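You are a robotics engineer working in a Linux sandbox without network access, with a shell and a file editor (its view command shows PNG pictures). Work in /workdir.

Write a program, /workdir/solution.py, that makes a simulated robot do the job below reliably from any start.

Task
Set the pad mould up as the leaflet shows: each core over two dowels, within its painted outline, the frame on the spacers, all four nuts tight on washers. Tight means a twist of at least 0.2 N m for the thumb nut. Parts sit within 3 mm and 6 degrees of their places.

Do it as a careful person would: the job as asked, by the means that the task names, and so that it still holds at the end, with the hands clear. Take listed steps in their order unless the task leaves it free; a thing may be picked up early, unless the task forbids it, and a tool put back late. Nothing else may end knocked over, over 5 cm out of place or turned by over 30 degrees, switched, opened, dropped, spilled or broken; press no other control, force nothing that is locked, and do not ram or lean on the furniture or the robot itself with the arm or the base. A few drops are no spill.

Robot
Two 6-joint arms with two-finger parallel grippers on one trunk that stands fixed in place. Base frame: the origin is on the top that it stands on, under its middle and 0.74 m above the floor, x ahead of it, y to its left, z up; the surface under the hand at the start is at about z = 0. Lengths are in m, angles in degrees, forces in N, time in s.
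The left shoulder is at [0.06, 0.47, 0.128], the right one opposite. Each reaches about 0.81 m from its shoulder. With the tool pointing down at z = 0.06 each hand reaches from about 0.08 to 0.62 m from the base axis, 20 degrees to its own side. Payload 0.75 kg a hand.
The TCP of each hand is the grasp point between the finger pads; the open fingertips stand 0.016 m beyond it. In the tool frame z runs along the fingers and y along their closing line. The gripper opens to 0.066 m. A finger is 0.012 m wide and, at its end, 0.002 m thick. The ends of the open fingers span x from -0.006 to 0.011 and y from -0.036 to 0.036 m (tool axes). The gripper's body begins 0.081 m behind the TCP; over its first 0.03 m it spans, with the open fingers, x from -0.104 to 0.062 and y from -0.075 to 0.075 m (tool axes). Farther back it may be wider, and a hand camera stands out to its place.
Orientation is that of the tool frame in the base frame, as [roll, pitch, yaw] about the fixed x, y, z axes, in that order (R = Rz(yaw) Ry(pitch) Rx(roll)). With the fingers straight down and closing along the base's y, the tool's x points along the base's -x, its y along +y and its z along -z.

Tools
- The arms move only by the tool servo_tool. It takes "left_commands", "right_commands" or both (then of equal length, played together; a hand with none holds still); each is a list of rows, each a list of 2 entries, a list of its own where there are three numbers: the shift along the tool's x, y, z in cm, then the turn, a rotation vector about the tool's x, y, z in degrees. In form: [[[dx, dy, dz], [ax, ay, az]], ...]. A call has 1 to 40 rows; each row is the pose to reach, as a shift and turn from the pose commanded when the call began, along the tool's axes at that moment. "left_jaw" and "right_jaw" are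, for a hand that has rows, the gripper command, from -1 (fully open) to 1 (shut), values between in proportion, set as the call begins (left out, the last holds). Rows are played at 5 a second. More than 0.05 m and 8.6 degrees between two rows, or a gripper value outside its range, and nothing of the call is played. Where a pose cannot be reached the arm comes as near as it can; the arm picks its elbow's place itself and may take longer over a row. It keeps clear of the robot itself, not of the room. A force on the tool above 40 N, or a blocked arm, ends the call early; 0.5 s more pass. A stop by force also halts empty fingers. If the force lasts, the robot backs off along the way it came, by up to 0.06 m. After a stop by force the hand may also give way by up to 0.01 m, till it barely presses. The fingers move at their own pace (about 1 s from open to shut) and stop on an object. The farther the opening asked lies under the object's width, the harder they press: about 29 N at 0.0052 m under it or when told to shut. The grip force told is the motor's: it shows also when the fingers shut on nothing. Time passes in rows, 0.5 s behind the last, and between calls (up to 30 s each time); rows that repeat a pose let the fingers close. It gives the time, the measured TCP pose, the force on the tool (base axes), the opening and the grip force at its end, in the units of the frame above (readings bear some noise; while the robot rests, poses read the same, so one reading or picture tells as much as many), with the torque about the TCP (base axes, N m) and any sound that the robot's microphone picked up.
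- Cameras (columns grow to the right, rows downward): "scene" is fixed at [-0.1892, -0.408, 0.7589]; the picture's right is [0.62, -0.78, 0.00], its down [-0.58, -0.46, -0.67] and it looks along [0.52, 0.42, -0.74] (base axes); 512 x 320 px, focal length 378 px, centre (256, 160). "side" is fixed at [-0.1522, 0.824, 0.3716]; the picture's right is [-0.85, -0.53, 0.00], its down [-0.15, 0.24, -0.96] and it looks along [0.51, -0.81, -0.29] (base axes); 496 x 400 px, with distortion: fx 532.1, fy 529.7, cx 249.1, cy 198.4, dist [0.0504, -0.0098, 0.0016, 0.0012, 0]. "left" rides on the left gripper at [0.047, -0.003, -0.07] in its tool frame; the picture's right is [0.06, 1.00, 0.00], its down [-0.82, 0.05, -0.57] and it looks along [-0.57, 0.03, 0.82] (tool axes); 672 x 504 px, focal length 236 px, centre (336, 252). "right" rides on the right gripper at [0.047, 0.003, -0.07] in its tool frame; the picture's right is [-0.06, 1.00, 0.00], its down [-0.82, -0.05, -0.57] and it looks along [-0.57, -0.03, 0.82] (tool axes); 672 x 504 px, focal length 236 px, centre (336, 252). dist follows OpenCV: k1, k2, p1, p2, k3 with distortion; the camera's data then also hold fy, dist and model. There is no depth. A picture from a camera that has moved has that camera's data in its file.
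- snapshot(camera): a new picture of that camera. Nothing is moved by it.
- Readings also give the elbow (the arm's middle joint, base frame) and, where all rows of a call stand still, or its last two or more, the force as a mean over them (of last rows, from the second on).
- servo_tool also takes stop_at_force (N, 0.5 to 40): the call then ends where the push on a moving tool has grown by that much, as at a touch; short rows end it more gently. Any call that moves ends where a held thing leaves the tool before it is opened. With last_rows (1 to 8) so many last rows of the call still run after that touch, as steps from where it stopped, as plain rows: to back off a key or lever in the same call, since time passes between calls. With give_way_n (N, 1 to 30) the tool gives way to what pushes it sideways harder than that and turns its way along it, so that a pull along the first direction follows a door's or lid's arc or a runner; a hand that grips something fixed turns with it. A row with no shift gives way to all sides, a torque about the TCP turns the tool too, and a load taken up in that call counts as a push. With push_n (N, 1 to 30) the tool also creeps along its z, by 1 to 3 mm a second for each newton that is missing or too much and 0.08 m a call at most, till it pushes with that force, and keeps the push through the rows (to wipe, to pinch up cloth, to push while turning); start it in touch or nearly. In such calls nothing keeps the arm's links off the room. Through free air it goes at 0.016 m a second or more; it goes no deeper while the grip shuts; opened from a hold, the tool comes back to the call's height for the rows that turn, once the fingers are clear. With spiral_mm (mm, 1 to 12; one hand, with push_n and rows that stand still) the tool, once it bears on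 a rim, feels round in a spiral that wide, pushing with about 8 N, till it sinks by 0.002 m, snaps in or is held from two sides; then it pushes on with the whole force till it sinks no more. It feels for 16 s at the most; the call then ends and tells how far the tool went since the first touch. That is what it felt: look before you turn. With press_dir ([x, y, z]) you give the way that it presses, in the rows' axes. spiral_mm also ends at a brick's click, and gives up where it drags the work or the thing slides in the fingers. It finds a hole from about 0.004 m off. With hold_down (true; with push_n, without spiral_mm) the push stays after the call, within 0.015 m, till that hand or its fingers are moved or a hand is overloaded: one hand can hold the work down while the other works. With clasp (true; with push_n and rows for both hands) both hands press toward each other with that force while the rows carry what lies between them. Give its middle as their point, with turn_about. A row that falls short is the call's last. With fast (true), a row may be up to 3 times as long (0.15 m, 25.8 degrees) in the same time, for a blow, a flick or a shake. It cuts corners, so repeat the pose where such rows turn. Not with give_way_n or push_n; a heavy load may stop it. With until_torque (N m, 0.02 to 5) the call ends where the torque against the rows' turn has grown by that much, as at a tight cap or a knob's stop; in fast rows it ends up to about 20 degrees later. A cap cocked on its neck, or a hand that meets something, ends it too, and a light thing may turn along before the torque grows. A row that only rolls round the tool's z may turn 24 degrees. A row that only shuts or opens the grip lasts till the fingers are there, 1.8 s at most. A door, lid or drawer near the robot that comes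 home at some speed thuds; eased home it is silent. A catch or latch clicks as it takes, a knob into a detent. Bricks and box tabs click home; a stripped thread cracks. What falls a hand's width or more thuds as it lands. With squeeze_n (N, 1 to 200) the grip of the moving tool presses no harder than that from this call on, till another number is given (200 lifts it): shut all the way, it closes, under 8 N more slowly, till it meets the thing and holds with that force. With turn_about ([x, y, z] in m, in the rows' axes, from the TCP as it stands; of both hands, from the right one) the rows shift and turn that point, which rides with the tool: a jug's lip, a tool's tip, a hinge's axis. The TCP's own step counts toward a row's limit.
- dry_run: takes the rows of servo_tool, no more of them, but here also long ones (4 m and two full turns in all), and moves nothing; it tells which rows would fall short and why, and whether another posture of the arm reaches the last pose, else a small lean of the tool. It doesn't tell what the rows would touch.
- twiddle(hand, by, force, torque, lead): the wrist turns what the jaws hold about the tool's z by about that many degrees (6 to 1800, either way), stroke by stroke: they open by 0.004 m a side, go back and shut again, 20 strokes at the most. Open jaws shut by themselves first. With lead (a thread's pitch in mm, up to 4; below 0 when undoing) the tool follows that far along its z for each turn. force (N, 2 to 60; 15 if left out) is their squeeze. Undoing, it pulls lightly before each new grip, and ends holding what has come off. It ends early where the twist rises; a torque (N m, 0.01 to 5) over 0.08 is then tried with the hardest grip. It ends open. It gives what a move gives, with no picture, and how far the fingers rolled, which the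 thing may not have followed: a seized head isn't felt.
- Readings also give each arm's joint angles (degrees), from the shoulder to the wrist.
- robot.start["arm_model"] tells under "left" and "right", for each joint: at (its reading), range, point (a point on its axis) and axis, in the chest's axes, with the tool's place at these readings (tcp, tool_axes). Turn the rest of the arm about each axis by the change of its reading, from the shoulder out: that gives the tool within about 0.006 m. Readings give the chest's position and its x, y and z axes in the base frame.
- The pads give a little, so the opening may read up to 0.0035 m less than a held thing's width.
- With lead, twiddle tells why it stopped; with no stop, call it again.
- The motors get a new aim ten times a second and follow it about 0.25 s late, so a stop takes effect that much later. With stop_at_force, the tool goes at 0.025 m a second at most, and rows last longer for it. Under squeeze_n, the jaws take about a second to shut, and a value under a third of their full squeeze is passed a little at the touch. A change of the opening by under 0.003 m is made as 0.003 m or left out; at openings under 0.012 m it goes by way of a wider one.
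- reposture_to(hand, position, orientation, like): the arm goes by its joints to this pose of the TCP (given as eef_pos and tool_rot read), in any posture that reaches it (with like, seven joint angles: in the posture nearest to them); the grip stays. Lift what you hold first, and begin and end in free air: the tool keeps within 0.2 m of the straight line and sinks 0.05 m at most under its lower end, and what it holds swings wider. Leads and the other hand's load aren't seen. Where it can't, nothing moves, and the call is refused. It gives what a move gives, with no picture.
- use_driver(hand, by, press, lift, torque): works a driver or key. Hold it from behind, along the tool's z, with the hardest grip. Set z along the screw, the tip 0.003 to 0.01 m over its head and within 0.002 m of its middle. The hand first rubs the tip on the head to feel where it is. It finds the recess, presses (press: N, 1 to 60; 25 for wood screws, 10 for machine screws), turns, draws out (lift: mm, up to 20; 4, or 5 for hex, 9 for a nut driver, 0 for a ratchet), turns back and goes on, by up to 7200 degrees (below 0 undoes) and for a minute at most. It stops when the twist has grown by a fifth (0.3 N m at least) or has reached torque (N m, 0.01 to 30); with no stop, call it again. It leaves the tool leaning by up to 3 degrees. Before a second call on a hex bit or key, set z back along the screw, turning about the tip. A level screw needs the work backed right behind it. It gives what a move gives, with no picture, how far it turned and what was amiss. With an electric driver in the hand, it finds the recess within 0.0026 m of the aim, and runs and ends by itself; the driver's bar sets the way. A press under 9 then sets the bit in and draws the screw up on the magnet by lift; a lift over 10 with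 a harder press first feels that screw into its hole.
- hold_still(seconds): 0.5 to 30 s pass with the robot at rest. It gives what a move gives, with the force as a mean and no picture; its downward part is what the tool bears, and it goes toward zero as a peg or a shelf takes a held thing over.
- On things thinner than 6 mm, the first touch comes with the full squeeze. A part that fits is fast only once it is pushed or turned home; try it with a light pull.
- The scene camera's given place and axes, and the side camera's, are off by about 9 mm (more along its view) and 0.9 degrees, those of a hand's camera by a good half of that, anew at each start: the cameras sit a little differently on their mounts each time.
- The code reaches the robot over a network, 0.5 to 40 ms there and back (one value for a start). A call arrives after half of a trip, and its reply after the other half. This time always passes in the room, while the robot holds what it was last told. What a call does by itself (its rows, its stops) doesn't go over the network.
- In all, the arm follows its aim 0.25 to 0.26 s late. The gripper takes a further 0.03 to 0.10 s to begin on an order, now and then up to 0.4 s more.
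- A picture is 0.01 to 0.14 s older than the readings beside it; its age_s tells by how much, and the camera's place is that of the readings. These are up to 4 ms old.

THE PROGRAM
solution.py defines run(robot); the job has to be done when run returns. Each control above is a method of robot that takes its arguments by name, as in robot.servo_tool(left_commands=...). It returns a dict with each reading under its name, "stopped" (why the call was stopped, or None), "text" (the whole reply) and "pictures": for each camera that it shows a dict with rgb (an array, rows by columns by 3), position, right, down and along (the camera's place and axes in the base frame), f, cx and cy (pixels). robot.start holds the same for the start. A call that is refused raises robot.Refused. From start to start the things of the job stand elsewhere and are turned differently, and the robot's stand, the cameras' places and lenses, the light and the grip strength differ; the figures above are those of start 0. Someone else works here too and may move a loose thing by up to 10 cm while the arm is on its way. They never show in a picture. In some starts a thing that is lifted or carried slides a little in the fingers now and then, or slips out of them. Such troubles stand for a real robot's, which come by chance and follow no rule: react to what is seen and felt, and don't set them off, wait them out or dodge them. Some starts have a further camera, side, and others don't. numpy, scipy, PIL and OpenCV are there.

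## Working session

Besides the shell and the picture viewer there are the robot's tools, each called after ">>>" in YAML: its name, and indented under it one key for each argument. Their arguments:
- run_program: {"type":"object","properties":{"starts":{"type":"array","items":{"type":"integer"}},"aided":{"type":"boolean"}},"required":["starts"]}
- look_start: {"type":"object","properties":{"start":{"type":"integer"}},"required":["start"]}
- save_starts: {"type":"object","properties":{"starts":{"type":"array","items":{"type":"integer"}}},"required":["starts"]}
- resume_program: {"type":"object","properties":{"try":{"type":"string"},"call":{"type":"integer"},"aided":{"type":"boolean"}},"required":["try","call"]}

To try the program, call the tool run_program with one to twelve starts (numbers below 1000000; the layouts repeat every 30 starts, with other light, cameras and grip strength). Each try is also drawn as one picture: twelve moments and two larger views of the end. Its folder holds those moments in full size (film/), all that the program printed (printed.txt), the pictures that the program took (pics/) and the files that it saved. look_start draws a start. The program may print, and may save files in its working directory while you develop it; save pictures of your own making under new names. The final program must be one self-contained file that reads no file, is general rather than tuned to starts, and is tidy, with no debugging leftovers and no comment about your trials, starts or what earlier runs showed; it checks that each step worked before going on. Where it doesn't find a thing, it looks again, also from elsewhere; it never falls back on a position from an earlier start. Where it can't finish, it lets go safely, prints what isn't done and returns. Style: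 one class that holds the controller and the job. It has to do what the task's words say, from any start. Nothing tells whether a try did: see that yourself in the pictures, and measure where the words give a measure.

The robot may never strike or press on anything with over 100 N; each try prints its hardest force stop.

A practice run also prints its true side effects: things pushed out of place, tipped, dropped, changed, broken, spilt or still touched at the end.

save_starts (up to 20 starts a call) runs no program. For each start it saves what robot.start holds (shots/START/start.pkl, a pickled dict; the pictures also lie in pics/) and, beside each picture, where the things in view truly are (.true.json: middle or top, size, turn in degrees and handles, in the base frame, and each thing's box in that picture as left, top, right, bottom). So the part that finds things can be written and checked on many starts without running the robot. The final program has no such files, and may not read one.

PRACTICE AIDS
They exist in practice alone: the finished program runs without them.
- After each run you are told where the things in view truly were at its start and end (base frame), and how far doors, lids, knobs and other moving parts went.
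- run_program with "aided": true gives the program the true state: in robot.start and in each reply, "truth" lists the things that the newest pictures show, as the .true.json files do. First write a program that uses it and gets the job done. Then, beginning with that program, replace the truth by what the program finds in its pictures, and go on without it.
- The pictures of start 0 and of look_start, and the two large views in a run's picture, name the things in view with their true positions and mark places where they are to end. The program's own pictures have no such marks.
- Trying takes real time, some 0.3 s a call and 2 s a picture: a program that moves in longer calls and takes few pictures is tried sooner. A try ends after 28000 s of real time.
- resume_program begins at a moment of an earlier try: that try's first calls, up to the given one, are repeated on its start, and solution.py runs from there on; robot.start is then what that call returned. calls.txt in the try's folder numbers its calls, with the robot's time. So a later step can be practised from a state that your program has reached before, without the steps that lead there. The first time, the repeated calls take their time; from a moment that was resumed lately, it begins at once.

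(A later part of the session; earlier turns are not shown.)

```bash
cd /workdir && cat src/e_find.py
```

```text
    # ------------------------------------------------------------------------------ finding

    def surfaces(self, ignore=None, margin=0.0):
        """The solids on whose tops things can lie, widened by a margin."""
        return [Record(pose=shifted(part.pose, -UP * 0.02), half=part.half + [margin, margin, 0.02], round=False)
                for part in self.obstacles([ignore]) if part.flat]

    def ground(self, points, margin=0.0, ignore=None):
        """The height of the highest flat top within margin of the points."""
        height = np.zeros(np.shape(points)[:-1])
        for top in self.surfaces(ignore, margin):
            over = (np.abs(moved(inv(top.pose), points)[..., :2]) < top.half[:2]).all(-1)
            height = np.maximum(height, over * (top.pose[2, 3] + top.half[2]))
        return height

    def fit_large(self, views, kind, T, loose=False):
        """Fits a large level thing near T. Its score tells how well the views, one by one, show it there."""
        spread = [0.03] * 3 + [0.2] * 3 if loose else [0.01, 0.01, 2 * MM, 0.005, 0.005, 0.1]
        found = fit(views, kind.edges, T, spread, (12, 8, 5, 3, 2) if len(views) == 1 else (12, 8, 5))
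        fits = [fit([view], kind.edges, found.pose, [2 * MM] * 3 + [0.005] * 3, (4, 2)) for view in views]
        found.score = sum(one.score * one.total for one in fits) / (found.total + 40)
        return found

    def search_large(self, views, kind, z, region, loose=False):
        """The best fit of a large thing that lies level, with its origin at height z, within the region."""
        margin = norm(kind.edges(UP)[:, :2], axis=1).max()
        size = max(margin / 50, 1.5 * MM) * (1.3 if loose else 1)
        poses = [flat(0, 0, z, yaw) for yaw in np.arange(0, 2 * np.pi, 2.5 * size / margin)]
        poses = likely_poses(new_chart(views, region, margin, size, 1.2), kind.edges, poses, 8, margin / 5)
        best = max((self.fit_large(views, kind, T, loose) for T in poses), key=lambda found: found.score, default=None)
        if best:
            others = [self.fit_large(views, kind, best.pose @ flat(0, 0, 0, k * np.pi / 2), loose) for k in (1, 2, 3)]
            best = max([best] + others, key=lambda found: found.score)
            return best if best.score > 0.4 else None

    def sight(self, view, thing, loose=False):
        """Finds a level thing near its known pose in one view, and notes that for the calibration."""
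        if thing.kind.round:
            found = fit([view], thing.kind.edges, thing.pose, [2 * MM] * 3 + [0] * 3, (4, 2))
            good = found.count > 14 and found.share > 0.7
            found.information[:3, :3] *= 0.5
            found.information[3:] = found.information[:, 3:] = 0
        else:
            spread = [0.03] * 3 + [0.2] * 3 if loose else [5 * MM, 5 * MM, 4 * MM, 0.015, 0.015, 0.03]
            found = fit([view], thing.kind.edges, thing.pose, spread, (8, 5, 3, 2))
            if loose and (found.count < 100 or found.share < 0.75):
                region = np.repeat(thing.pose[:2, 3], 2) + np.array([-1, 1, -1, 1]) * 0.08
                found = self.search_large([view], thing.kind, thing.pose[2, 3], region, True) or found
            good = found.count > 60 and found.share > 0.65
        if good:
            self.mark(view, thing, found)
        return good

    def add(self, kind, T):
        self.things.append(Record(kind=kind, pose=T, placed=False, failed=[]))
        return self.things[-1]

    def misses_at(self, T):
        return sum(norm((T - thing.pose)[:3, 3]) < 5 * MM for thing in self.missed)

    def add_large(self, views, kind, z, region, loose=False):
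        found = self.search_large(views, kind, z, region, loose)
        if found:
            return self.add(kind, flat(*found.pose[:2, 3], z, heading(found.pose)))

    def leaning_leaflet(self, x, y):
        return pose([x, y, 7 * MM], about(1, -60 * DEG)) @ pose([LEAFLET.size[0] / 2, 0, 0])

    def find_leaflet(self, views):
        """Fits the leaflet, which leans behind the base, so that the hands can keep off it."""
        views = sorted(views, key=lambda view: -view.camera[0, 2])[:3]
        spread = [0.01, 0.03, 0.02, 0.05, 0.02, 0.05]
        fits = [fit(views, LEAFLET.edges, self.leaning_leaflet(x, y), spread, (20, 12, 6, 3))
                for x in np.arange(0.44, 0.6, 0.025) for y in np.arange(0.02, 0.2, 0.035)]
        best = max(fits, key=lambda found: found.count)
        if best.share > 0.4:
            self.leaflet.pose = best.pose

    def resting_poses(self, kind, z):
        """The ways in which a round part may rest on a top at height z."""
        poses = []
        for lean in kind.leans:
            yaws = np.arange(0, 180 if kind is not NUT and lean > 1.5 else 360, 20) if np.sin(lean) > 0.1 else [0]
            height = z + kind.radius * np.sin(lean) + kind.rise * abs(np.cos(lean))
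            poses += [pose(UP * height, about(2, yaw * DEG) @ about(1, lean)) for yaw in yaws]
        return poses

    def fit_part(self, views, kind, T, slack=4 * MM):
        """Fits a round part near T. Its score tells how well each view shows it there, colour included."""
        def colour(T):
            face = moved(T, kind.face)
            colours = np.concatenate([sample(view.rgb, project(view, face)[0][None])[0] for view in views])
            return min(kind.coloured(*colours.T.astype(float)).mean() / 0.7, 1)

        views = [view for view in views if in_sight(view, *project(view, moved(T, kind.cloud))).mean() > 0.6]
        views = sorted(views, key=lambda view: norm(view.camera[:3, 3] - T[:3, 3]))[:6]
        if not views or colour(T) < 0.4:
            return Record(pose=T, score=0)
        lean = np.arccos(min(abs(T[2, 2]), 1))
        leaning = 3 * DEG < lean < 87 * DEG
        height = slack if len(views) > 1 else 0.3 * MM
        spread = [slack, slack, leaning * height, 0, 0.3 * leaning, 0.3 * (lean > 3 * DEG)]
        found = fit(views, kind.edges, T, spread, (6, 4, 3), pose(T[:3, 3], about(2, np.arctan2(T[1, 2], T[0, 2]))))
        scores = [fit([view], kind.edges, found.pose, [0.6 * MM] * 3 + [0] * 3, (2,)).score for view in views]
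        found.score = np.sum(scores) / (len(views) + 0.5) * colour(found.pose) * (0.88 if leaning else 1)
        if leaning and abs(found.pose[2, 2]) > np.cos(9 * DEG) and len(views) > 1:
            found.score /= 2
        return found

    def unmasked(self, view, things, markings=False):
        """The view without the things and the free parts of the studs, and if asked without the base's markings."""
        framed = bool(self.known(FRAME, True))
        cloud = np.vstack([circle(UP * z, 4 * MM)[:, :3] for z in (18 * MM * framed, STUD_HEIGHT)])
        shapes = [Record(cloud=cloud + stud, windows=()) for stud in STUDS] + MARKINGS * (markings and not framed)
        return without(view, things + [Record(kind=shape, pose=self.base.pose) for shape in shapes])

    def small_things(self, but=None):
        return [thing for thing in self.things if (thing.kind.round or thing.kind in CORES) and thing is not but]

    def forget(self, thing):
        self.things.remove(thing)
        self.missed.append(thing)

    def relocate(self, view, thing, least):
        """Finds the thing anew, near where it should be, in a close view. Tells whether it matches at least so well."""
        kind, T = thing.kind, thing.pose
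        clear, axes = self.unmasked(view, self.small_things(thing), kind.round), about(2, np.arctan2(T[1, 2], T[0, 2]))
        lean = np.arccos(min(abs(T[2, 2]), 1))
        spread = ([2 * MM, 2 * MM, 0.3 * MM, 0, 0.1 * (3 * DEG < lean < 87 * DEG), 0.1 * (lean > 3 * DEG)] if kind.round
                  else [5 * MM, 5 * MM, 1 * MM, 0.003, 0.003, 0.05])

        def best(*rings):
            starts = [shifted(T, shift) for radius, n in rings for shift in circle(0, radius * MM, n=n)[:, :3]]
            fits = [fit([clear], kind.close_edges, start, spread, (8, 5, 3, 2)[kind.round:], pose(start[:3, 3], axes))
                    for start in starts]
            for found in fits:
                found.score *= min(found.total / 30, 1)
            return max(fits, key=lambda found: found.score)

        found = best((0, 1), (3, 4))
        if found.score < 0.45:
            other = best((6, 8), (10, 12))
            found = other if other.score > max(found.score + 0.12, 0.35) else found
        self.note('  relocate', kind.name, '%.2f %.2f' % (found.score, found.share), (found.pose - thing.pose)[:3, 3] / MM)
        self.shown(view, [(thing.pose, kind.close_edges), (found.pose, kind.close_edges)])
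        if found.score < least * 0.8 ** self.misses_at(T):
            return False
        thing.pose = found.pose
        return True

    def candidates(self, views, region, kind):
        """Poses at which the views may show a round part within the region, likeliest first."""
        views = [self.unmasked(view, self.small_things(), True) for view in views]
        chart = new_chart(views, region, 0.025, MM, 0.6)
        levels = {leaning: [self.ground(chart.places, margin) for margin in (-reach, reach)]
                  for leaning, reach in ((False, 3 * MM), (True, 0.012))}
        heights, lift = set(np.unique(levels[True])), PEG_HEIGHT * (kind is WASHER)
        behind, places = moved(inv(self.leaflet.pose), chart.places), chart.places[..., :2]
        free = (behind[..., 2] > 8 * MM) | (np.abs(behind[..., 1]) > LEAFLET.size[1] / 2)
        for part in self.obstacles():
            if part.round and not (kind is WASHER and part.half[0] < 8 * MM):
                free &= norm(places - part.pose[:2, 3], axis=2) > min(part.half[0], 2 * part.half[2]) + 3 * MM
        cups = np.zeros_like(free)
        for rack in self.known(RACK) if kind is DOWEL else ():
            cups = norm(places[:, :, None] - moved(rack.pose, CUPS)[:, :2], axis=3).min(2) < 4 * MM

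        def allowed(T):
            bottom, (low, high) = moved(T, kind.cloud)[:, 2].min(), levels[abs(T[2, 2]) < 0.99]
            return (free | cups & (T[2, 2] > 0.99)) & (bottom > low - 2 * MM) & (bottom < high + lift + 2 * MM)

        poses = [T for z in heights | {RACK.size[2] + lift} for T in self.resting_poses(kind, z)]
        groups = [[T for T in poses if abs(T[2, 2] - np.cos(lean)) < 0.01] for lean in kind.leans]
        fits = [self.fit_part(views, kind, T) for group in groups
                for T in likely_poses(chart, kind.edges, group, 20, 0.8 * kind.radius, allowed)]
        if kind is DOWEL:
            fits += [Record(pose=shifted(T, -UP * 2 * MM), score=1.6 * contrast) for z in heights
                     for contrast, T in streaks(chart, z + 7 * MM, 4, free * (levels[False][0] == z))]
        for found in fits:
            found.score *= 0.75 ** self.misses_at(found.pose)
        return sorted((found for found in fits if found.score > 0.17), key=lambda found: -found.score)

    def search_parts(self, views, region, kind):
        """Adds the round parts that the views show, till none is missing. Doubtful ones get a close look."""
        arm, refuted = views[0].arm, []
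        for found in self.candidates(views, region, kind):
            middle = found.pose[:3, 3]
            if not self.missing(kind) or len(refuted) == 7:
                break
            if min(distance_to(part, middle) for part in self.obstacles()) > 2 * MM and all(
                    norm((found.pose - T)[:3, 2:] * [0.01, 1]) > 5 * MM for T in refuted):
                thing = self.add(kind, levelled(found.pose))
                self.note('FOUND', kind.name, '%.2f' % found.score, middle / MM, 'lean %.0f' % (np.arccos(min(found.pose[2, 2], 1)) / DEG))
                if (found.score < 0.5 or kind is DOWEL) and not (
                        self.vantage(arm, middle, 0.135) and self.relocate(self.look(arm), thing, LEAST_MATCH)):
                    self.forget(thing)
                    refuted.append(found.pose)

    def missing(self, kind):
        return sum(goal.kind is kind for goal in PLACES) - sum(thing.kind is kind for thing in self.things)

    def reaches(self, arm, T):
        """Travels to a pose from which to look. Tells whether the arm got there."""
        try:
            self.travel(arm, T)
        except Trouble:
            return False
        return True

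    def vantage(self, arm, point, distance, slant=10 * DEG):
        """Takes the hand's camera to where it looks down on a point, if the arm can get there."""
        yaw, tilt = np.array(np.meshgrid(np.arange(0, 360, 15), np.arange(-40, 41, 10))).reshape(2, -1) * DEG
        for farther in (0, 0.02, 0.04):
            poses = self.facing(arm, point, distance + farther, pointing(yaw, tilt))
            q = self.joints(arm, poses)
            good = within_reach(q, 2 * DEG) & (self.clearance(poses, self.spheres(arm), self.obstacles()) > 0.022)
            if good.any():
                self.make_room(arm)
                cost = np.abs(tilt - slant) + 0.1 * norm(q - arm.q, axis=1) + 0.1 * np.abs(q[:, 5]) + 9 * ~good
                return self.reaches(arm, poses[np.argmin(cost)])
        return False

    def survey(self, arm, xs, ys, distance):
        """Views of a grid of points on the table."""
        points = [np.array([x, y, 0.01]) for k, y in enumerate(ys) for x in xs[::(-1) ** k]]
        return [self.look(arm) for point in points if self.vantage(arm, point, distance)]

    def tour(self, arm, count):
        """Looks at the base from postures that differ widely, to calibrate the arm."""
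        angles = np.meshgrid(np.arange(0, 360, 20), [-30, -15, 0, 15, 30], [-22, 0, 22])
        yaw, tilt, side = np.array(angles).reshape(3, -1) * DEG
        axes = pointing(yaw, tilt) @ about(0, side)
        poses = np.concatenate([self.facing(arm, self.base.pose[:3, 3], d, axes) for d in (0.2, 0.26)])
        q = self.joints(arm, poses)
        good = within_reach(q, 4 * DEG) & (q[:, 2] > 36 * DEG) & (q[:, 4] > 30 * DEG) & (np.abs(q[:, 5]) < 125 * DEG)
        good &= self.clearance(poses, hand_spheres(FULL_OPEN), self.obstacles()) > 0.035
        poses, q = poses[good], q[good] * [2, 2, 1.5, 1, 1, 0.6]
        chosen = [int(np.argmax(poses[:, 2, 3] - 0.5 * poses[:, 2, 2] - 0.1 * np.abs(q[:, 5])))]
        while len(chosen) < count:
            chosen.append(int(np.argmax(norm(q[:, None] - q[chosen], axis=2).min(1))))
        here, views = chosen[0], []
        while chosen:
            here = min(chosen, key=lambda k: norm(q[k] - q[here]))
            chosen.remove(here)
            if self.reaches(arm, poses[here]):
                views.append(self.look(arm))
                if self.sight(views[-1], self.base, sum(mark.arm is arm for mark in self.marks) < 4):
                    self.calibrate()
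        return views

    def refresh(self, views, things):
        """Improves the calibration by the flat things in these views, and places the views anew."""
        for view in views:
            for thing in things:
                if thing:
                    self.sight(view, thing)
        self.calibrate()
        return [self.placed(view) for view in views]

    def find_base(self):
        """Finds the mould base with the left hand's camera, or failing that with the right one's."""
        for arm in self.arms:
            self.make_room(arm)
            for x, y in (0.28, 0.08), (0.2, 0.18), (0.36, 0.18), (0.24, 0), (0.36, -0.05), (0.3, 0.3), (0.3, -0.2):
                if self.vantage(arm, np.array([x, y, 0]), 0.3):
                    view = self.look(arm)
                    self.base = self.add_large([view], BASE, BASE.size[2], (0.05, 0.55, y - 0.28, y + 0.28), True)
                    if self.base and self.sight(view, self.base, True):
                        return self.calibrate()
                    self.things.clear()
        raise Stuck("the mould base can't be found")

    def find_large_parts(self):
        views = self.survey(self.left, [0.16, 0.26, 0.36, 0.46], [0.24, 0.36, 0.48], 0.24)
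        aside, region = [without(view, [self.base]) for view in views], (0.1, 0.6, 0.1, 0.65)
        board = self.add_large(aside, BOARD, BOARD.rise, (0.15, 0.55, 0.15, 0.6))
        frame = self.add_large(aside, FRAME, BOARD.rise + FRAME.rise, region)
        views = self.refresh(views, [self.base, board, frame])
        for kind in CORES:
            self.add_large([without(view, [self.base]) for view in views], kind, BOARD.rise, region)

    def find_small_parts(self):
        views = self.survey(self.right, [0.26, 0.4], [-0.12, -0.3], 0.28)
        rack = self.add_large(views, RACK, RACK.rise, (0.15, 0.55, -0.45, 0))
        self.refresh(views, [rack])
        x, y = rack.pose[:2, 3] if rack else (0.36, -0.22)
        views = self.survey(self.right, x + np.arange(-0.26, 0.15, 0.08), y + np.array([0.115, 0, -0.115]), 0.19)
        views = self.refresh(views, [rack, self.base])
        for kind in NUT, WASHER, SPACER, DOWEL:
            self.search_parts([without(view, [self.base]) for view in views], (0.02, x + 0.2, y - 0.26, y + 0.24), kind)
        self.refresh(views, [thing for thing in self.things if thing.kind.round and thing.pose[2, 2] > 0.999])

    def get_bearings(self):
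        """Calibrates each arm and its camera on the mould base, and finds the things on its side of the table."""
        first = [self.view_of(arm, self.robot.start["pictures"][arm.name]) for arm in self.arms]
        for view in first:
            self.find_mount(view.arm, [view])
        self.park(self.right)
        self.find_base()
        for arm, view, find_parts in zip(self.arms, first, (self.find_large_parts, self.find_small_parts)):
            self.tag = "tour"
            self.make_room(arm)
            views = self.tour(arm, 8)
            self.find_mount(arm, views + [view])
            views = self.refresh(views, [])
            if arm is self.left:
                self.find_leaflet(views)
            self.tag = "large" if arm is self.left else "parts"
            find_parts()
            if arm is self.left:
                self.park(arm)

    def look_for(self, kind, areas, distance):
        """Searches squares of the table (middle, half width) till one more thing of the kind is found."""
        wanted = len(self.known(kind)) + 1
        for x, y, size in areas:
            arm = self.left if y > self.base.pose[1, 3] - 0.04 else self.right
            self.grip(arm, FULL_OPEN)
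            steps = np.linspace(-1, 1, int(size / 0.06) + 1) * (size - 0.04)
            views = self.survey(arm, x + steps, y + steps, distance if kind.round else distance + 0.08)
            region = (max(x - size, 0), min(x + size, 0.65), max(y - size, -0.56), y + size)
            if views:
                (self.search_parts if kind.round else self.search_fallen)(views, region, kind)
            self.note('LOOKED', kind.name, np.array((x, y, size)) / MM, len(views), len(self.known(kind)), [(t.pose[:3, 3] / MM).round().tolist() for t in self.known(kind)])
            if len(self.known(kind)) >= wanted:
                return

    def search_fallen(self, views, region, kind):
        """Adds a core or the frame that may lie on anything, and not quite level."""
        others = [thing for thing in self.things if thing.kind in (*CORES, FRAME)]
        views = [self.unmasked(view, others) for view in views]
        if kind is FRAME:
            views = [without(view, [self.base]) for view in views]
        fits = []
        for z in {top.pose[2, 3] + top.half[2] for top in self.surfaces()}:
            level, loose = (self.search_large(views, kind, z + kind.rise, region, loose) for loose in (False, True))
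            if level:
                low, high = (self.ground(level.pose[:3, 3], margin) for margin in (-0.01, 0.01))
                off = abs(level.pose[2, 3] - z - kind.rise)
                if low - MM < z < high + MM and off < 4 * MM:
                    T = flat(*level.pose[:2, 3], z + kind.rise, heading(level.pose))
                    fits.append((level.score + 0.1 - 0.01 * off / MM, T))
            if loose:
                fits.append((loose.score, loose.pose))
        if fits:
            self.add(kind, max(fits, key=lambda found: found[0])[1])
```

```bash
cd /workdir && cat src/f_plan.py
```

```text
    # ------------------------------------------------------------------------------ planning

    def opening(self, kind):
        return min(kind.width + (9 if kind.round else 16) * MM, FULL_OPEN)

    def stances(self, arm, thing, T, holds, slack=False, canted=False):
        """For a thing at pose T and each hold on it: the cost of the best tool pose, and that pose.

        The pose is raised a little where the fingertips would meet the top below them. With slack the
        margins are given up that planning keeps. Canted, the jaws may close on the thing a little askew.
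        """
        poses = (T @ (thing.kind.cants if canted and not thing.kind.round else thing.kind.symmetries))[:, None] @ holds
        tilt = np.arccos(np.clip(-poses[..., 2, 2], -1, 1))
        cost = np.full(tilt.shape, np.inf)
        good = (tilt < (57 + 5 * slack) * DEG) & (np.abs(poses[..., 2, 1]) < 0.14 + 0.07 * (slack or canted))
        low, high = self.joints(arm, poses[good]), self.joints(arm, shifted(poses[good], UP * HOVER))
        fair = within_reach(low, (1 - slack) * DEG) & within_reach(high, -2 * DEG * slack)
        fair &= np.abs(low - high).max(1) < 35 * DEG
        good[good] = fair
        if good.any():
            hand, tops, P = hand_spheres(self.opening(thing.kind)), self.surfaces(thing, 1.5 * MM), poses[good]
            tips = hand[:, 2] > 0
            lift = np.clip(0.7 * MM - self.clearance(P, hand[tips], tops), 0, (3.5 + 4.5 * slack) * MM)
            P = shifted(P, UP * lift[:, None])
            blocks = [part for part in self.obstacles([thing]) if not part.flat]
            gap = np.minimum(np.minimum(self.clearance(P, hand[~tips], tops), self.clearance(P, hand, blocks)),
                             self.clearance(shifted(P, UP * 0.012), hand, blocks))
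            room = np.minimum(np.minimum(low, high) - JOINT_LOW, JOINT_HIGH - low)[fair]
            strain = np.maximum(1 - (room / (np.array([8, 8, 18, 8, 12, 8]) * DEG)).min(1), 0)
            cost[good] = np.where((gap > (1.5 - 2 * slack) * MM) & (self.clearance(P, hand[tips], tops) > 0.3 * MM),
                                  (tilt[good] / (20 * DEG)) ** 2 + 4 * np.exp(-gap / (5 * MM)) + 2 * strain ** 2
                                  + 0.2 * lift / MM + 0.1 * low[fair, 5] ** 2 + 80 * P[:, 2, 1] ** 2, np.inf)
            poses[good] = P
        return cost, poses

    def spots(self, thing, arm):
        """Roomy, flat places within the arm's reach at which the thing can be set down."""
        x, y = np.meshgrid(np.arange(0.19, 0.48, 0.01), np.arange(-0.36, 0.5, 0.01))
        points = np.c_[x.ravel(), y.ravel(), 0 * x.ravel()]
        size = norm(thing.kind.spheres[:, :2], axis=1).max() + thing.kind.spheres[0, 3]
        points[:, 2] = self.ground(points, size + 6 * MM, thing)
        good = points[:, 2] == self.ground(points, -size - 6 * MM, thing)
        good &= norm(points - arm.shoulder, axis=1) < 0.63
        good &= norm(points[:, None] - moved(self.base.pose, HOLES), axis=2).min(1) > size + 0.015
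        for doubt in self.missed:
            good &= norm(points[:, :2] - doubt.pose[:2, 3], axis=1) > size + 0.02
        for frame in self.known(FRAME) + self.known(FRAME, True):
            good &= (distance_to(FRAME.solids[0], moved(inv(frame.pose), points)) > size) | (frame is thing)
        blocks = [part for part in self.obstacles([thing]) if not part.flat]
        room = np.min([distance_to(part, points + UP * 5 * MM) for part in blocks], 0) - size
        worth = np.minimum(room, 0.035) - 0.05 * np.abs(points[:, 1]) - 0.2 * points[:, 2]
        worth[~(good & (room > 0.012))] = -np.inf
        chosen = []
        while len(chosen) < 20 and np.isfinite(worth.max()):
            chosen.append(points[np.argmax(worth)])
            worth[norm(points - chosen[-1], axis=1) < 0.035 + 0.15 * abs(chosen[-1][1])] = -np.inf
        return chosen

    def rests(self, thing, arm, lying):
        """Poses in which the thing can be set down, standing or lying."""
        kind, spots = thing.kind, self.spots(thing, arm)
        yaws = np.arange(0, 360, 45) * DEG
        if not kind.round:
            return [flat(*(spot + UP * kind.rise), yaw) for spot in spots[::3] for yaw in yaws]
        if lying:
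            return [pose(spot + UP * kind.radius, about(2, yaw) @ about(1, np.pi / 2))
                    for spot in spots[::4] for yaw in yaws]
        return [pose(spot + UP * kind.rise) for spot in spots]

    def relay(self, arm, thing, holds, costs, goal_costs):
        """The best way to set the thing down, from one of these holds, so that it can go on from there.

        Gives the cost, the number of the hold and the thing's pose.
        """
        kind, best = thing.kind, (np.inf, 0, None)
        fair = np.flatnonzero(np.isfinite(costs))
        # From a hold that lets it stand up, it can also be handed on once more.
        further = np.where(kind.grasps[:, 2, 2] < -0.6, 4 * RELAY_COST, np.inf)
        for lying in (False, True) if len(fair) else ():
            for T in self.rests(thing, arm, lying):
                there = costs[fair] + self.stances(arm, thing, T, holds[fair])[0].min(0) + RELAY_COST
                for other, onward in zip(self.arms, goal_costs):
                    onward = np.minimum(onward, further) if lying else onward
                    useful = there.min() + onward < min(best[0], there.min() + onward.min() + 8)
                    if useful.any():
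                        taking = self.stances(other, thing, T, kind.grasps[useful])[0].min(0)
                        cost = there.min() + (taking + onward[useful]).min()
                        best = min(best, (cost, fair[np.argmin(there)], T), key=lambda option: option[0])
            if np.isfinite(best[0]):
                break
        return best

    def goal_costs(self, thing, goal):
        """For each arm and each hold, the cost of putting the thing in its place."""
        return [self.goal_stances(arm, thing, goal, thing.kind.grasps)[0].min(0) for arm in self.arms]

    def goal_stances(self, arm, thing, goal, holds, slack=False):
        """As stances, at a place of the mould; poses from which the camera sees more of the base cost less."""
        cost, poses = self.stances(arm, thing, self.base.pose @ goal.pose, holds, slack)
        outward = self.base.pose[:3, :3] @ unit(goal.pose[:3, 3] * [1, 1, 0])
        return cost + 0.5 * (1 + poses[..., :3, 0] @ outward) * thing.kind.round, poses

    def on_mould(self, thing):
        return (np.abs(moved(inv(self.base.pose), thing.pose[:3, 3])[:2]) < BASE.size[:2] / 2).all()

    def plan(self, things, goal):
        """Which of the things to take with which arm, by which tool pose, and where to bring it.

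        What lies on the mould is in the way, and is taken first.
        """
        things = [thing for thing in things if self.on_mould(thing)] or things
        goal_costs, options, picks = self.goal_costs(things[0], goal), [], []
        for thing in things:
            for arm, onward in zip(self.arms, goal_costs):
                slack = self.misses_at(thing.pose) > 0
                cost, poses = self.stances(arm, thing, thing.pose, thing.kind.grasps, slack, canted=True)
                for name, T in thing.failed:
                    cost += 6 * (name == arm.name) * np.exp(-norm((poses - T)[..., :3, :3], axis=(2, 3)) / 0.5)
                poses, cost = poses[cost.argmin(0), np.arange(cost.shape[1])], cost.min(0)
                options.append(((cost + onward).min(), arm, thing, poses[np.argmin(cost + onward)], None))
                picks.append((cost.min() + 5 * (1 - abs(thing.pose[2, 2])), arm, thing, poses, cost))
        for least, arm, thing, poses, cost in sorted(picks, key=lambda pick: pick[0]):
            if least + RELAY_COST + np.min(goal_costs) + 1 < min(option[0] for option in options):
                total, k, rest = self.relay(arm, thing, thing.kind.grasps, cost, goal_costs)
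                options.append((total, arm, thing, poses[k], rest))
                if np.isfinite(total):
                    break
        cost, *best = min(options, key=lambda option: option[0])
        if not np.isfinite(cost):
            for thing in things:
                trouble = self.lose(thing, "can't be brought to its place by either hand")
            raise trouble
        return best

    def plan_stroke(self, nut, seat):
        """The arm, and the tool poses round the nut at its seat, for a long and easy clockwise stroke."""
        options, holds = [], NUT.grasps[NUT.grasps[:, 2, 2] < -0.7]
        for arm in self.arms:
            cost, poses = (np.concatenate([part[::-1]] * 2) for part in self.stances(arm, nut, seat, holds))
            smooth = np.abs(np.diff(self.joints(arm, poses), axis=0)).max(-1) < 40 * DEG
            options += [((cost[i:i + n + 1, j].mean() + 1) / n, arm, poses[i:i + n + 1, j])
                        for i, j in zip(*np.nonzero(np.isfinite(cost[:24])))
                        for n in range(2, 19) if smooth[i:i + n, j].all()]
        cost, arm, poses = min(options, key=lambda option: option[0], default=(np.inf, None, None))
        if not np.isfinite(cost):
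            raise Trouble("no hand can turn the nut")
        return arm, poses[0], (len(poses) - 1) * 15 * DEG
```

```bash
cd /workdir && cat src/g_handle.py
```

```text
    # ------------------------------------------------------------------------------ handling

    def lower(self, arm, goal, heights, point, speed=0.04):
        """Comes down on a pose in stages, so that the joints' lag is learnt on the way."""
        for height in heights:
            self.glide(arm, shifted(goal, UP * height), speed, rest=1)
        self.settle(arm, shifted(goal, UP * heights[-1]), point=point)

    def sink(self, arm, stance, height, press=0.0):
        """Moves down to this height over the stance, in touch with things. Gives the height reached."""
        if not self.drive(arm, self.paced(arm, self.straight(arm, shifted(stance, UP * height)), 0.02), press, rest=1):
            raise Trouble(f"the {arm.name} arm stopped: {self.stop}")
        self.note('  sink', '%.1f' % (height / MM), (self.tool(arm) - stance)[:3, 3] / MM, self.reply[arm.name + '_wrist_force'])
        return (self.tool(arm) - stance)[2, 3]

    def rise(self, arm, height):
        path = limited(self.straight(arm, shifted(self.tool(arm), UP * height)))
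        self.follow(arm, self.paced(arm, path, 0.06), rest=1)

    def make_room(self, arm):
        other = self.left if arm is self.right else self.right
        if other.side * self.tool(other)[1, 3] < 0.3:
            self.park(other)

    def hover(self, arm, T, width=None):
        """Goes as near to a pose as the arm's reach allows."""
        self.make_room(arm)
        self.travel(arm, self.tool(arm, limited(self.joints(arm, T))), width=width)

    def lose(self, thing, why):
        """Gives up what is known of a thing, so that it is looked for."""
        self.forget(thing)
        self.astray.append(thing)
        return Trouble(f"the {thing.kind.name} {why}")

    def gripping(self, arm, kind):
        return -4 * MM < arm.width - kind.width < 2.5 * MM

    def pick(self, arm, thing, grasp):
        """Takes the thing up by this tool pose; after a miss, a little lower down and nearer to its middle."""
        kind, hold = thing.kind, inv(thing.pose) @ grasp
        thing.failed.append((arm.name, grasp))
        self.hover(arm, shifted(grasp, UP * HOVER), FULL_OPEN)
        if not self.relocate(self.look(arm), thing, 0.8 * LEAST_MATCH):
            raise self.lose(thing, "isn't where it was")
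        grasp = thing.pose @ hold
        if arm.fumbled and kind.round:
            grasp = shifted(grasp, (thing.pose[:3, 3] - moved(grasp, PINCH)) * [0.3, 0.3, 0])
        self.grip(arm, self.opening(kind))
        clear = max(moved(thing.pose, kind.cloud)[:, 2].max() + 3 * MM - moved(grasp, [3 * MM, 0, 0.016])[2], 6 * MM)
        self.lower(arm, grasp, [clear + 8 * MM, clear], PINCH)
        self.glide(arm, grasp, 0.03, rest=1)
        if self.settle(arm, grasp, 1.2 * MM, PINCH, 3, 0.8 * MM)[2] > 0.8 * MM or arm.fumbled:
            self.sink(arm, grasp, -1 * MM * arm.fumbled, 1.2)
        self.grip(arm, 0)
        self.note('  at grasp', (moved(self.tool(arm), PINCH) - moved(grasp, PINCH)) / MM, 'width', arm.width / MM)
        arm.fumbled = not self.gripping(arm, kind)
        if arm.fumbled:
            raise self.lose(thing, "isn't between the fingers")
        arm.load, arm.held = thing, self.centred(kind, inv(self.tool(arm)) @ thing.pose)
        self.measure_load(arm, self.look(arm), carried=False)
        # A stud must never be pulled. Elsewhere, a thing that has been found here twice is only hidden from the camera.
        if kind.round and arm.match < 0.17 and (self.on_mould(thing) or not self.misses_at(thing.pose)):
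            arm.load = None
            raise self.lose(thing, "isn't what the fingers hold")
        self.rise(arm, HOVER)

    def centred(self, kind, held):
        """The pose in the hand after the jaws have squared and centred the thing."""
        middle = held[:3, 3] if kind.round else moved(held, moved(kind.grasps[0], PINCH))
        axis, squared = (held[:3, 2], [1, 0, 1]) if kind.round else (held[:3, 0], [0, 1, 0])
        square = turn(np.cross(axis, unit(axis * squared)))
        return pose(middle * [1, 0, 1], square) @ pose(-middle) @ held

    def measure_load(self, arm, view, carried=True):
        """Checks that the thing is in the hand, and measures how it sits there. Carried, it may have slid."""
        kind, tool = arm.load.kind, self.tool(arm, view.q)
        if not self.gripping(arm, kind):
            raise Trouble(f"the {kind.name} has slipped out of the fingers")

        def fitted(x, z=0, pitch=0, loose=1):
            pinch = tool @ pose(PINCH + np.array([x, 0, z]) * MM, about(1, pitch * DEG))
            spread = ([1.5 * MM, 0.2 * MM, loose ** 2 * 0.4 * MM, 0.004, loose * 0.03, 0.004] if kind.round
                      else [loose * 2 * MM, MM, loose * MM, 0.02, loose * 0.05, 0.05])
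            return fit([view], kind.close_edges, pinch @ pose(-PINCH) @ arm.held, spread, (3 + 2 * loose, 3, 2), pinch)

        def slide(found):
            change = inv(tool @ pose(PINCH)) @ found.pose @ inv(arm.held) @ pose(PINCH)
            return twist(change) / [MM, MM, MM, DEG, DEG, DEG]

        found = max(map(fitted, [0] if carried else [0, -2.5, 2.5]), key=lambda found: found.score)
        if carried and (found.score < arm.match - 0.2 or norm(slide(found) / [1, 1, 1, 3, 3, 3]) > 1.2):
            others = [fitted(x, z, pitch, 2) for x in (-4, 0, 4) for z in (-2, 2, 6) for pitch in range(-24, 25, 12)]
            other = max(others, key=lambda other: other.score)
            self.note('  slide?', '%.2f %.2f %.2f' % (arm.match, found.score, other.score), slide(found), slide(other))
            found = other if other.score > found.score + 0.1 + 0.03 * norm(slide(other)[:3]) else found
        self.note('  in hand', '%.2f' % found.score, slide(found), 'w %.1f' % (arm.width / MM))
        self.shown(view, [(tool @ arm.held, kind.close_edges), (found.pose, kind.close_edges)])
        arm.match = found.score
        if found.score > 0.3:
            arm.held = inv(tool) @ found.pose

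    def let_go(self, arm, T):
        thing = arm.load
        self.grip(arm, self.opening(thing.kind))
        arm.load, thing.pose = None, T
        self.rise(arm, HOVER)

    def bring(self, arm, T, height, stances):
        """Carries the held thing to this height over pose T, and measures there how it sits in the hand.

        Gives the view, the thing's turn that suits the arm, and the height that the fingertips need spared.
        """
        kind = arm.load.kind
        for _ in range(3):
            cost, poses = stances(inv(arm.held)[None], slack=True)
            if not np.isfinite(cost.min()):
                raise Trouble(f"the {kind.name} can't be put there as it is held")
            k, held = np.argmin(cost), arm.held
            self.hover(arm, shifted(poses[k, 0], UP * height))
            view = self.look(arm)
            self.measure_load(arm, view)
            if norm(twist(inv(held) @ arm.held) / [1, 1, 1, 25, 25, 25]) < 4 * MM:
                break
        return view, kind.symmetries[k], (poses[k, 0] - T @ kind.symmetries[k] @ inv(held))[2, 3]

    def set_down(self, arm, rest):
        thing = arm.load
        _, symmetry, spare = self.bring(arm, rest, HOVER, partial(self.stances, arm, thing, rest))
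        goal = shifted(rest @ symmetry @ inv(arm.held), UP * spare)
        self.lower(arm, goal, [0.012, 4 * MM], PINCH)
        self.sink(arm, goal, -1 * MM, 1)
        thing.failed = []
        self.let_go(arm, shifted(rest, (self.tool(arm) @ arm.held - rest)[:3, 3] * [1, 1, 0]))

    # ------------------------------------------------------------------------------ building

    def sight_mould(self, view, goal):
        """The pose of a place of the mould as this view shows it. Notes where the base is now."""
        arm, framed = view.arm, bool(self.known(FRAME, True))
        load = [Record(kind=arm.load.kind, pose=self.tool(arm, view.q) @ arm.held)] if arm.load else []
        parts = [thing for thing in self.things if thing.placed and thing.kind is not FRAME]
        top = reposed(FRAME.edges(UP), pose(UP * 18 * MM)) if framed else BASE.edges(UP)
        spread = [2 * MM, 2 * MM, 1.5 * MM, 0.005, 0.005, 0.01]
        found = fit([without(view, load + parts)], lambda eye: top, self.base.pose, spread, (7, 4, 2))
        self.note('  mould %d %.2f' % (found.count, found.share), (found.pose @ goal.pose - self.base.pose @ goal.pose)[:3, 3] / MM)
        self.shown(view, [(found.pose, top)])
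        if found.count < 0.5 * found.total - 2:
            self.mould_lost = True
            raise Trouble("the mould isn't seen where it was")
        self.move_base(found.pose)
        if goal.guide:
            near = fit([without(view, load)], goal.guide, found.pose, [0.6 * MM, 0.6 * MM, 0, 0, 0, 0], (3, 2))
            self.note('  guide %d %.2f' % (near.count, near.share), (near.pose - found.pose)[:3, 3] / MM)
            self.shown(view, [(near.pose, goal.guide)])
            found = near if near.count > 9 and near.share > 0.6 else found
        return found.pose @ goal.pose

    def move_base(self, T):
        shift = flat(*T[:2, 3], BASE.rise, heading(T)) @ inv(self.base.pose)
        for thing in self.things:
            if thing.placed or thing is self.base:
                thing.pose = shift @ thing.pose

    def insert(self, arm, goal):
        """Lowers the held thing into its place, feeling round for it if need be, and lets go."""
        thing, kind = arm.load, goal.kind
        view, symmetry, spare = self.bring(arm, self.base.pose @ goal.pose, goal.depth + HOVER,
                                           partial(self.goal_stances, arm, thing, goal))
        seat = self.sight_mould(view, goal) @ symmetry
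        stance, entered = seat @ inv(arm.held), goal.depth - goal.bite
        tip = moved(inv(stance), seat[:3, 3] - UP * kind.rise)
        self.lower(arm, stance, goal.depth + np.array([0.03, 0.02, 8 * MM]), tip)
        for offset in SEARCH:
            aim = shifted(stance, about(2, heading(stance)) @ offset)
            self.lower(arm, aim, [goal.depth + 3 * MM], tip, 0.02)
            self.note('  over', offset / MM)
            if self.sink(arm, aim, entered - 1.7 * MM, 3) < entered:
                break
        else:
            raise Trouble(f"the {kind.name} doesn't go into its place")
        astray = (moved(self.tool(arm), tip) - moved(aim, tip)) * [1, 1, 0]
        if norm(astray) > 4.5 * MM:
            raise Trouble(f"the {kind.name} has slid off its place")
        if kind is not NUT and not any(
                self.sink(arm, shifted(aim, astray), spare + 0.5 * MM, press) < spare + short * MM
                for press, short in ((0, 4), (5, 5))):
            raise Trouble(f"the {kind.name} sticks on its way down")
        thing.placed, self.filled[goal] = True, thing
        self.let_go(arm, self.base.pose @ goal.pose)

    def confirm(self, arm, goal):
        """Looks, from several sides if need be, whether the part is in its place. Gives its height over it."""
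        kind = goal.kind
        spread = [0.4 * MM, 0.4 * MM, 1.5 * MM, 0.02, 0.02, 0] if kind.round else [MM, MM, 1.5 * MM, 0.01, 0.01, 0.02]
        heights = np.linspace(0, NUT_SEAT - goal.pose[2, 3], 3) if kind is NUT else [0]
        self.grip(arm, FULL_OPEN)
        for distance, slant in (None, 30), (0.12, 30), (0.14, -20), (0.12, 10):
            seat = (self.base.pose @ goal.pose)[:3, 3]
            if distance or norm(self.tool(arm)[:3, 3] - seat) > 0.1:
                self.vantage(arm, seat, distance or 0.1, slant * DEG)
            view = self.look(arm)
            seat, clear = self.sight_mould(view, goal), view if kind is NUT else self.unmasked(view, [])
            fits = [fit([clear], kind.close_edges, shifted(seat, UP * height), spread, (4, 3, 2)) for height in heights]
            found = max(fits, key=lambda found: found.score)
            self.note('  seated', kind.name, '%.2f' % found.score, twist(inv(seat) @ found.pose) / [MM, MM, MM, DEG, DEG, DEG])
            self.shown(view, [(found.pose, kind.close_edges)])
            # From straight above, an empty hole looks a little like a dowel in it.
            if found.score > LEAST_MATCH + 0.12 * (kind is DOWEL):
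                return (found.pose - seat)[2, 3]
        raise self.lose(self.filled.pop(goal), "isn't in its place")

    def turning(self, arm, start, centre, angles, drop=0.0):
        """Joint angles that turn the tool clockwise round an upright axis, from one angle to another."""
        n = int(np.ceil(abs(angles[1] - angles[0]) / (7.8 * DEG))) + 1
        share = np.r_[np.arange(n - 1) + 0.6, n - 1] / (n - 1)
        turns = pose(centre - UP * drop * share[:, None], about(2, -np.interp(share, [0, 1], angles)))
        return limited(self.joints(arm, turns @ pose(-centre) @ start))

    def between_jaws(self, arm, centre):
        """The nut's middle, corrected by where the shut jaws have drawn the hand."""
        T = self.tool(arm)
        return centre + 0.7 * T[:3, 1] * [1, 1, 0] * (T[:3, 1] @ (T[:3, 3] - centre))

    def wrench(self, arm, start, centre, sweep):
        """Twists the held nut in short steps. Gives 2 if it holds against the torque stop, 1 if against the whole grip.

        A nut that doesn't follow forces the jaws apart with its facets, or makes them walk off it.
        """
        widths = [arm.width]
        for angle in np.arange(0, min(sweep, 60 * DEG) - DEG, 12 * DEG):
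            if not self.drive(arm, self.turning(arm, start, centre, (angle, angle + 12 * DEG)), until_torque=TWIST):
                self.note('  wrench', self.stop[:60])
                return 2 if "torque" in self.stop else 1
            widths.append(arm.width)
            if arm.width < widths[0] - 1.3 * MM:
                return 1
        self.note('  wrench', np.array(widths) / MM, self.reply[arm.name + '_ft_torque'][2], (moved(self.tool(arm), FIRM_PINCH) - centre) / MM)
        return int((widths - np.minimum.accumulate(widths)).max() > 0.25 * MM)

    def tighten(self, goal):
        """Runs the nut down, stroke by stroke, and twists it till it has held again and again."""
        nut, drop = self.filled[goal], goal.pose[2, 3] - NUT_SEAT
        seat = shifted(self.base.pose @ goal.pose, -UP * drop)
        arm, start, sweep = self.plan_stroke(nut, seat)
        axes, hold, height = start[:3, :3], (start - seat)[:3, 3], (nut.pose - seat)[2, 3]
        self.note('TIGHTEN', arm.name, 'tilt %.0f sweep %.0f' % (np.arccos(-start[2, 2]) / DEG, sweep / DEG))
        self.hover(arm, shifted(start, UP * (height + HOVER)), FULL_OPEN)
        centre = self.sight_mould(self.look(arm), goal)[:3, 3] - UP * drop
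        self.grip(arm, self.opening(NUT))
        start, down, held = pose(centre + hold + UP * height, axes), False, 0
        self.lower(arm, start, [0.02, 0.012], PINCH)
        for k in range(int(9 * 2 * np.pi / sweep) + 10):
            self.settle(arm, start, (0.8 if down else 1.2) * MM, PINCH, 3, 1.2 * MM)
            self.grip(arm, 0)
            if not self.gripping(arm, NUT):
                raise Trouble("the fingers missed the nut")
            shift = self.between_jaws(arm, centre) - centre
            start, centre = shifted(start, shift), centre + shift
            if down:
                proof = self.wrench(arm, start, centre, sweep)
                down, held = proof > 0, held + proof if proof else 0
            else:
                path = self.turning(arm, start, centre, (0, sweep), min(THREAD_PITCH * sweep / (2 * np.pi), height))
                down = not self.drive(arm, path, 2 * (k == 0), until_torque=0.1 if height < 2.5 * MM else TWIST)
                centre = centre if down else self.between_jaws(arm, centre)
            turned = (heading(start) - heading(self.tool(arm)) + 0.3) % (2 * np.pi) - 0.3
            self.note('  stroke', shift[:2] / MM, 'h %.1f turned %.0f' % (height / MM, turned / DEG), self.reply[arm.name + '_ft_torque'][2], 'w %.1f' % (arm.width / MM), down, held)
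            self.grip(arm, self.opening(NUT))
            height = max(height - THREAD_PITCH * turned / (2 * np.pi) * (not held), 0)
            nut.pose = shifted(seat, UP * height)
            if held >= 5:
                break
            start = (pose(centre - UP * 2.5 * MM, axes) @ pose(-FIRM_PINCH) if down
                     else pose(centre + hold + UP * height, axes))
            self.follow(arm, self.turning(arm, start, centre, (turned, 0)), rest=1)
        self.rise(arm, HOVER)
        if min(height, drop + self.confirm(arm, goal)) > 3.5 * MM or held < 5:
            raise Trouble("the nut isn't down and tight")
        self.tight.add(goal)

    def put_aside(self, arm, goal):
        """Sets the held thing down, to be taken anew."""
        thing, hold = arm.load, inv(arm.held)[None]
        rest = self.relay(arm, thing, hold, np.zeros(1), self.goal_costs(thing, goal))[2]
        if rest is None and np.isfinite(self.stances(arm, thing, thing.pose, hold, slack=True)[0].min()):
            rest = thing.pose
        if rest is not None:
            return self.set_down(arm, rest)
        yaw, tilt = np.array(np.meshgrid(np.arange(0, 360, 15), np.arange(-30, 31, 10))).reshape(2, -1) * DEG
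        axes, spheres, blocks, options = pointing(yaw, tilt), self.spheres(arm), self.obstacles(), []
        for spot in self.spots(thing, arm):
            T = pose(spot - axes @ arm.held[:3, 3], axes)
            T = shifted(T, UP * (spot[2] + 2 * MM - (moved(T, spheres[:, :3])[..., 2] - spheres[:, 3]).min(1))[:, None])
            good = within_reach(self.joints(arm, T), 3 * DEG) & (self.clearance(T, spheres, blocks) > MM)
            options += [(abs(lean) - 2 * (one @ arm.held)[2, 2], one) for lean, one in zip(tilt[good], T[good])]
        if not options:
            raise Trouble(f"there is no room to set the {thing.kind.name} down")
        T = min(options, key=lambda option: option[0])[1]
        self.hover(arm, shifted(T, UP * HOVER))
        self.lower(arm, T, [0.012, 0], PINCH)
        self.let_go(arm, T @ arm.held)
        raise self.lose(thing, "had to be laid down askew")

    def free_hands(self):
        """After a step that went wrong: notes what has been lost, and lifts the hands clear."""
        for arm in self.arms:
            if arm.load and not self.gripping(arm, arm.load.kind):
                thing, arm.load = arm.load, None
                thing.pose = self.tool(arm) @ arm.held
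                self.lose(thing, "has dropped")
            if self.clearance(self.tool(arm)[None], self.spheres(arm), self.obstacles())[0] < 0.012:
                if not arm.load:
                    self.grip(arm, min(arm.width + 9 * MM, FULL_OPEN))
                self.rise(arm, HOVER)

    def find_mould(self):
        """Finds the mould anew after it has been moved."""
        kind, z = (FRAME, 18 * MM) if self.known(FRAME, True) else (BASE, 0)
        middle = self.base.pose[:3, 3]
        region = np.repeat(middle[:2], 2) + np.array([-1, 1, -1, 1]) * 0.13
        for arm in sorted(self.arms, key=lambda arm: arm.load is not None):
            if not arm.load:
                self.grip(arm, FULL_OPEN)
            views = self.survey(arm, middle[0] + np.array([-0.05, 0.05]), middle[1] + np.array([-0.05, 0.05]), 0.27)
            found = views and self.search_large(views, kind, middle[2] + z, region)
            if found:
                self.note('MOULD', (found.pose - self.base.pose)[:3, 3] / MM)
                self.mould_lost = False
                return self.move_base(found.pose)
        raise Trouble("the mould can't be found")

    def take_stock(self, kind):
        """Looks for what has gone astray, and for a thing of this kind if none is known."""
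        while self.astray and not any(arm.load for arm in self.arms):
            thing = self.astray.pop()
            if self.missing(thing.kind):
                self.look_for(thing.kind, [(*thing.pose[:2, 3], 0.12)], 0.17)
        near = [(*thing.pose[:2, 3], 0.22) for thing in self.missed if thing.kind is kind][-1:]
        table = [(0.3, y, 0.28) for y in (-0.24, 0.08, 0.38)[::1 if kind.round else -1]]
        for areas, distance in (near, 0.19), (table, 0.17), (table, 0.2):
            if not self.known(kind):
                self.look_for(kind, areas, distance)
        if not self.known(kind):
            raise Stuck(f"no {kind.name} can be found")

    def install(self, goal):
        """Fills a place of the mould, trying again after whatever goes wrong."""
        kind, arm, tries = goal.kind, self.left, 0
        for _ in range(16):
            try:
                self.free_hands()
                if self.mould_lost:
                    self.find_mould()
                if goal in self.filled:
                    self.confirm(arm, goal)
                    return self.tighten(goal) if kind is NUT and goal not in self.tight else None
                self.take_stock(kind)
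                arm = next((arm for arm in self.arms if arm.load), None)
                if arm is None:
                    arm, thing, grasp, rest = self.plan(self.known(kind), goal)
                    self.note('PICK', kind.name, arm.name, thing.pose[:3, 3] / MM, 'tilt %.0f' % (np.arccos(-grasp[2, 2]) / DEG), '' if rest is None else rest[:3, 3] / MM)
                    tries = 0
                    self.pick(arm, thing, grasp)
                    if rest is not None:
                        self.set_down(arm, rest)
                        continue
                tries += 1
                if tries > 2:
                    self.put_aside(arm, goal)
                else:
                    self.insert(arm, goal)
            except Trouble as trouble:
                self.note('TROUBLE', trouble)
                print(f"Trying again: {trouble}.")
        raise Stuck(f"a {kind.name} couldn't be put in")

    def withdraw(self, goal):
        """Sets down whatever is still held, and takes both hands clear of the mould."""
        for arm in self.arms:
            with suppress(Trouble):
                self.free_hands()
                if arm.load:
                    self.put_aside(arm, goal)
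        for arm in self.arms:
            with suppress(Trouble):
                self.park(arm)

    def work(self):
        """Does the job stage by stage, and looks each stage over before the next one covers it."""
        goal = None
        try:
            self.get_bearings()
            self.state("s0.pkl")
            for _, stage in groupby(PLACES, lambda goal: goal.kind):
                stage = list(stage)
                for goal in stage + stage[:-1]:
                    self.install(goal)
                    self.state("p%d.pkl" % PLACES.index(goal), True)
            print("The mould is set up.")
        except (Trouble, Stuck, self.robot.Refused) as error:
            undone = Counter(one.kind.name for one in PLACES
                             if one not in (self.tight if one.kind is NUT else self.filled))
            listed = ", ".join(f"{count} x {name}" for name, count in undone.items())
            print(f"Giving up: {error}. Not done: {listed}.")
        self.withdraw(goal)


def run(robot):
    MouldSetter(robot).work()
```

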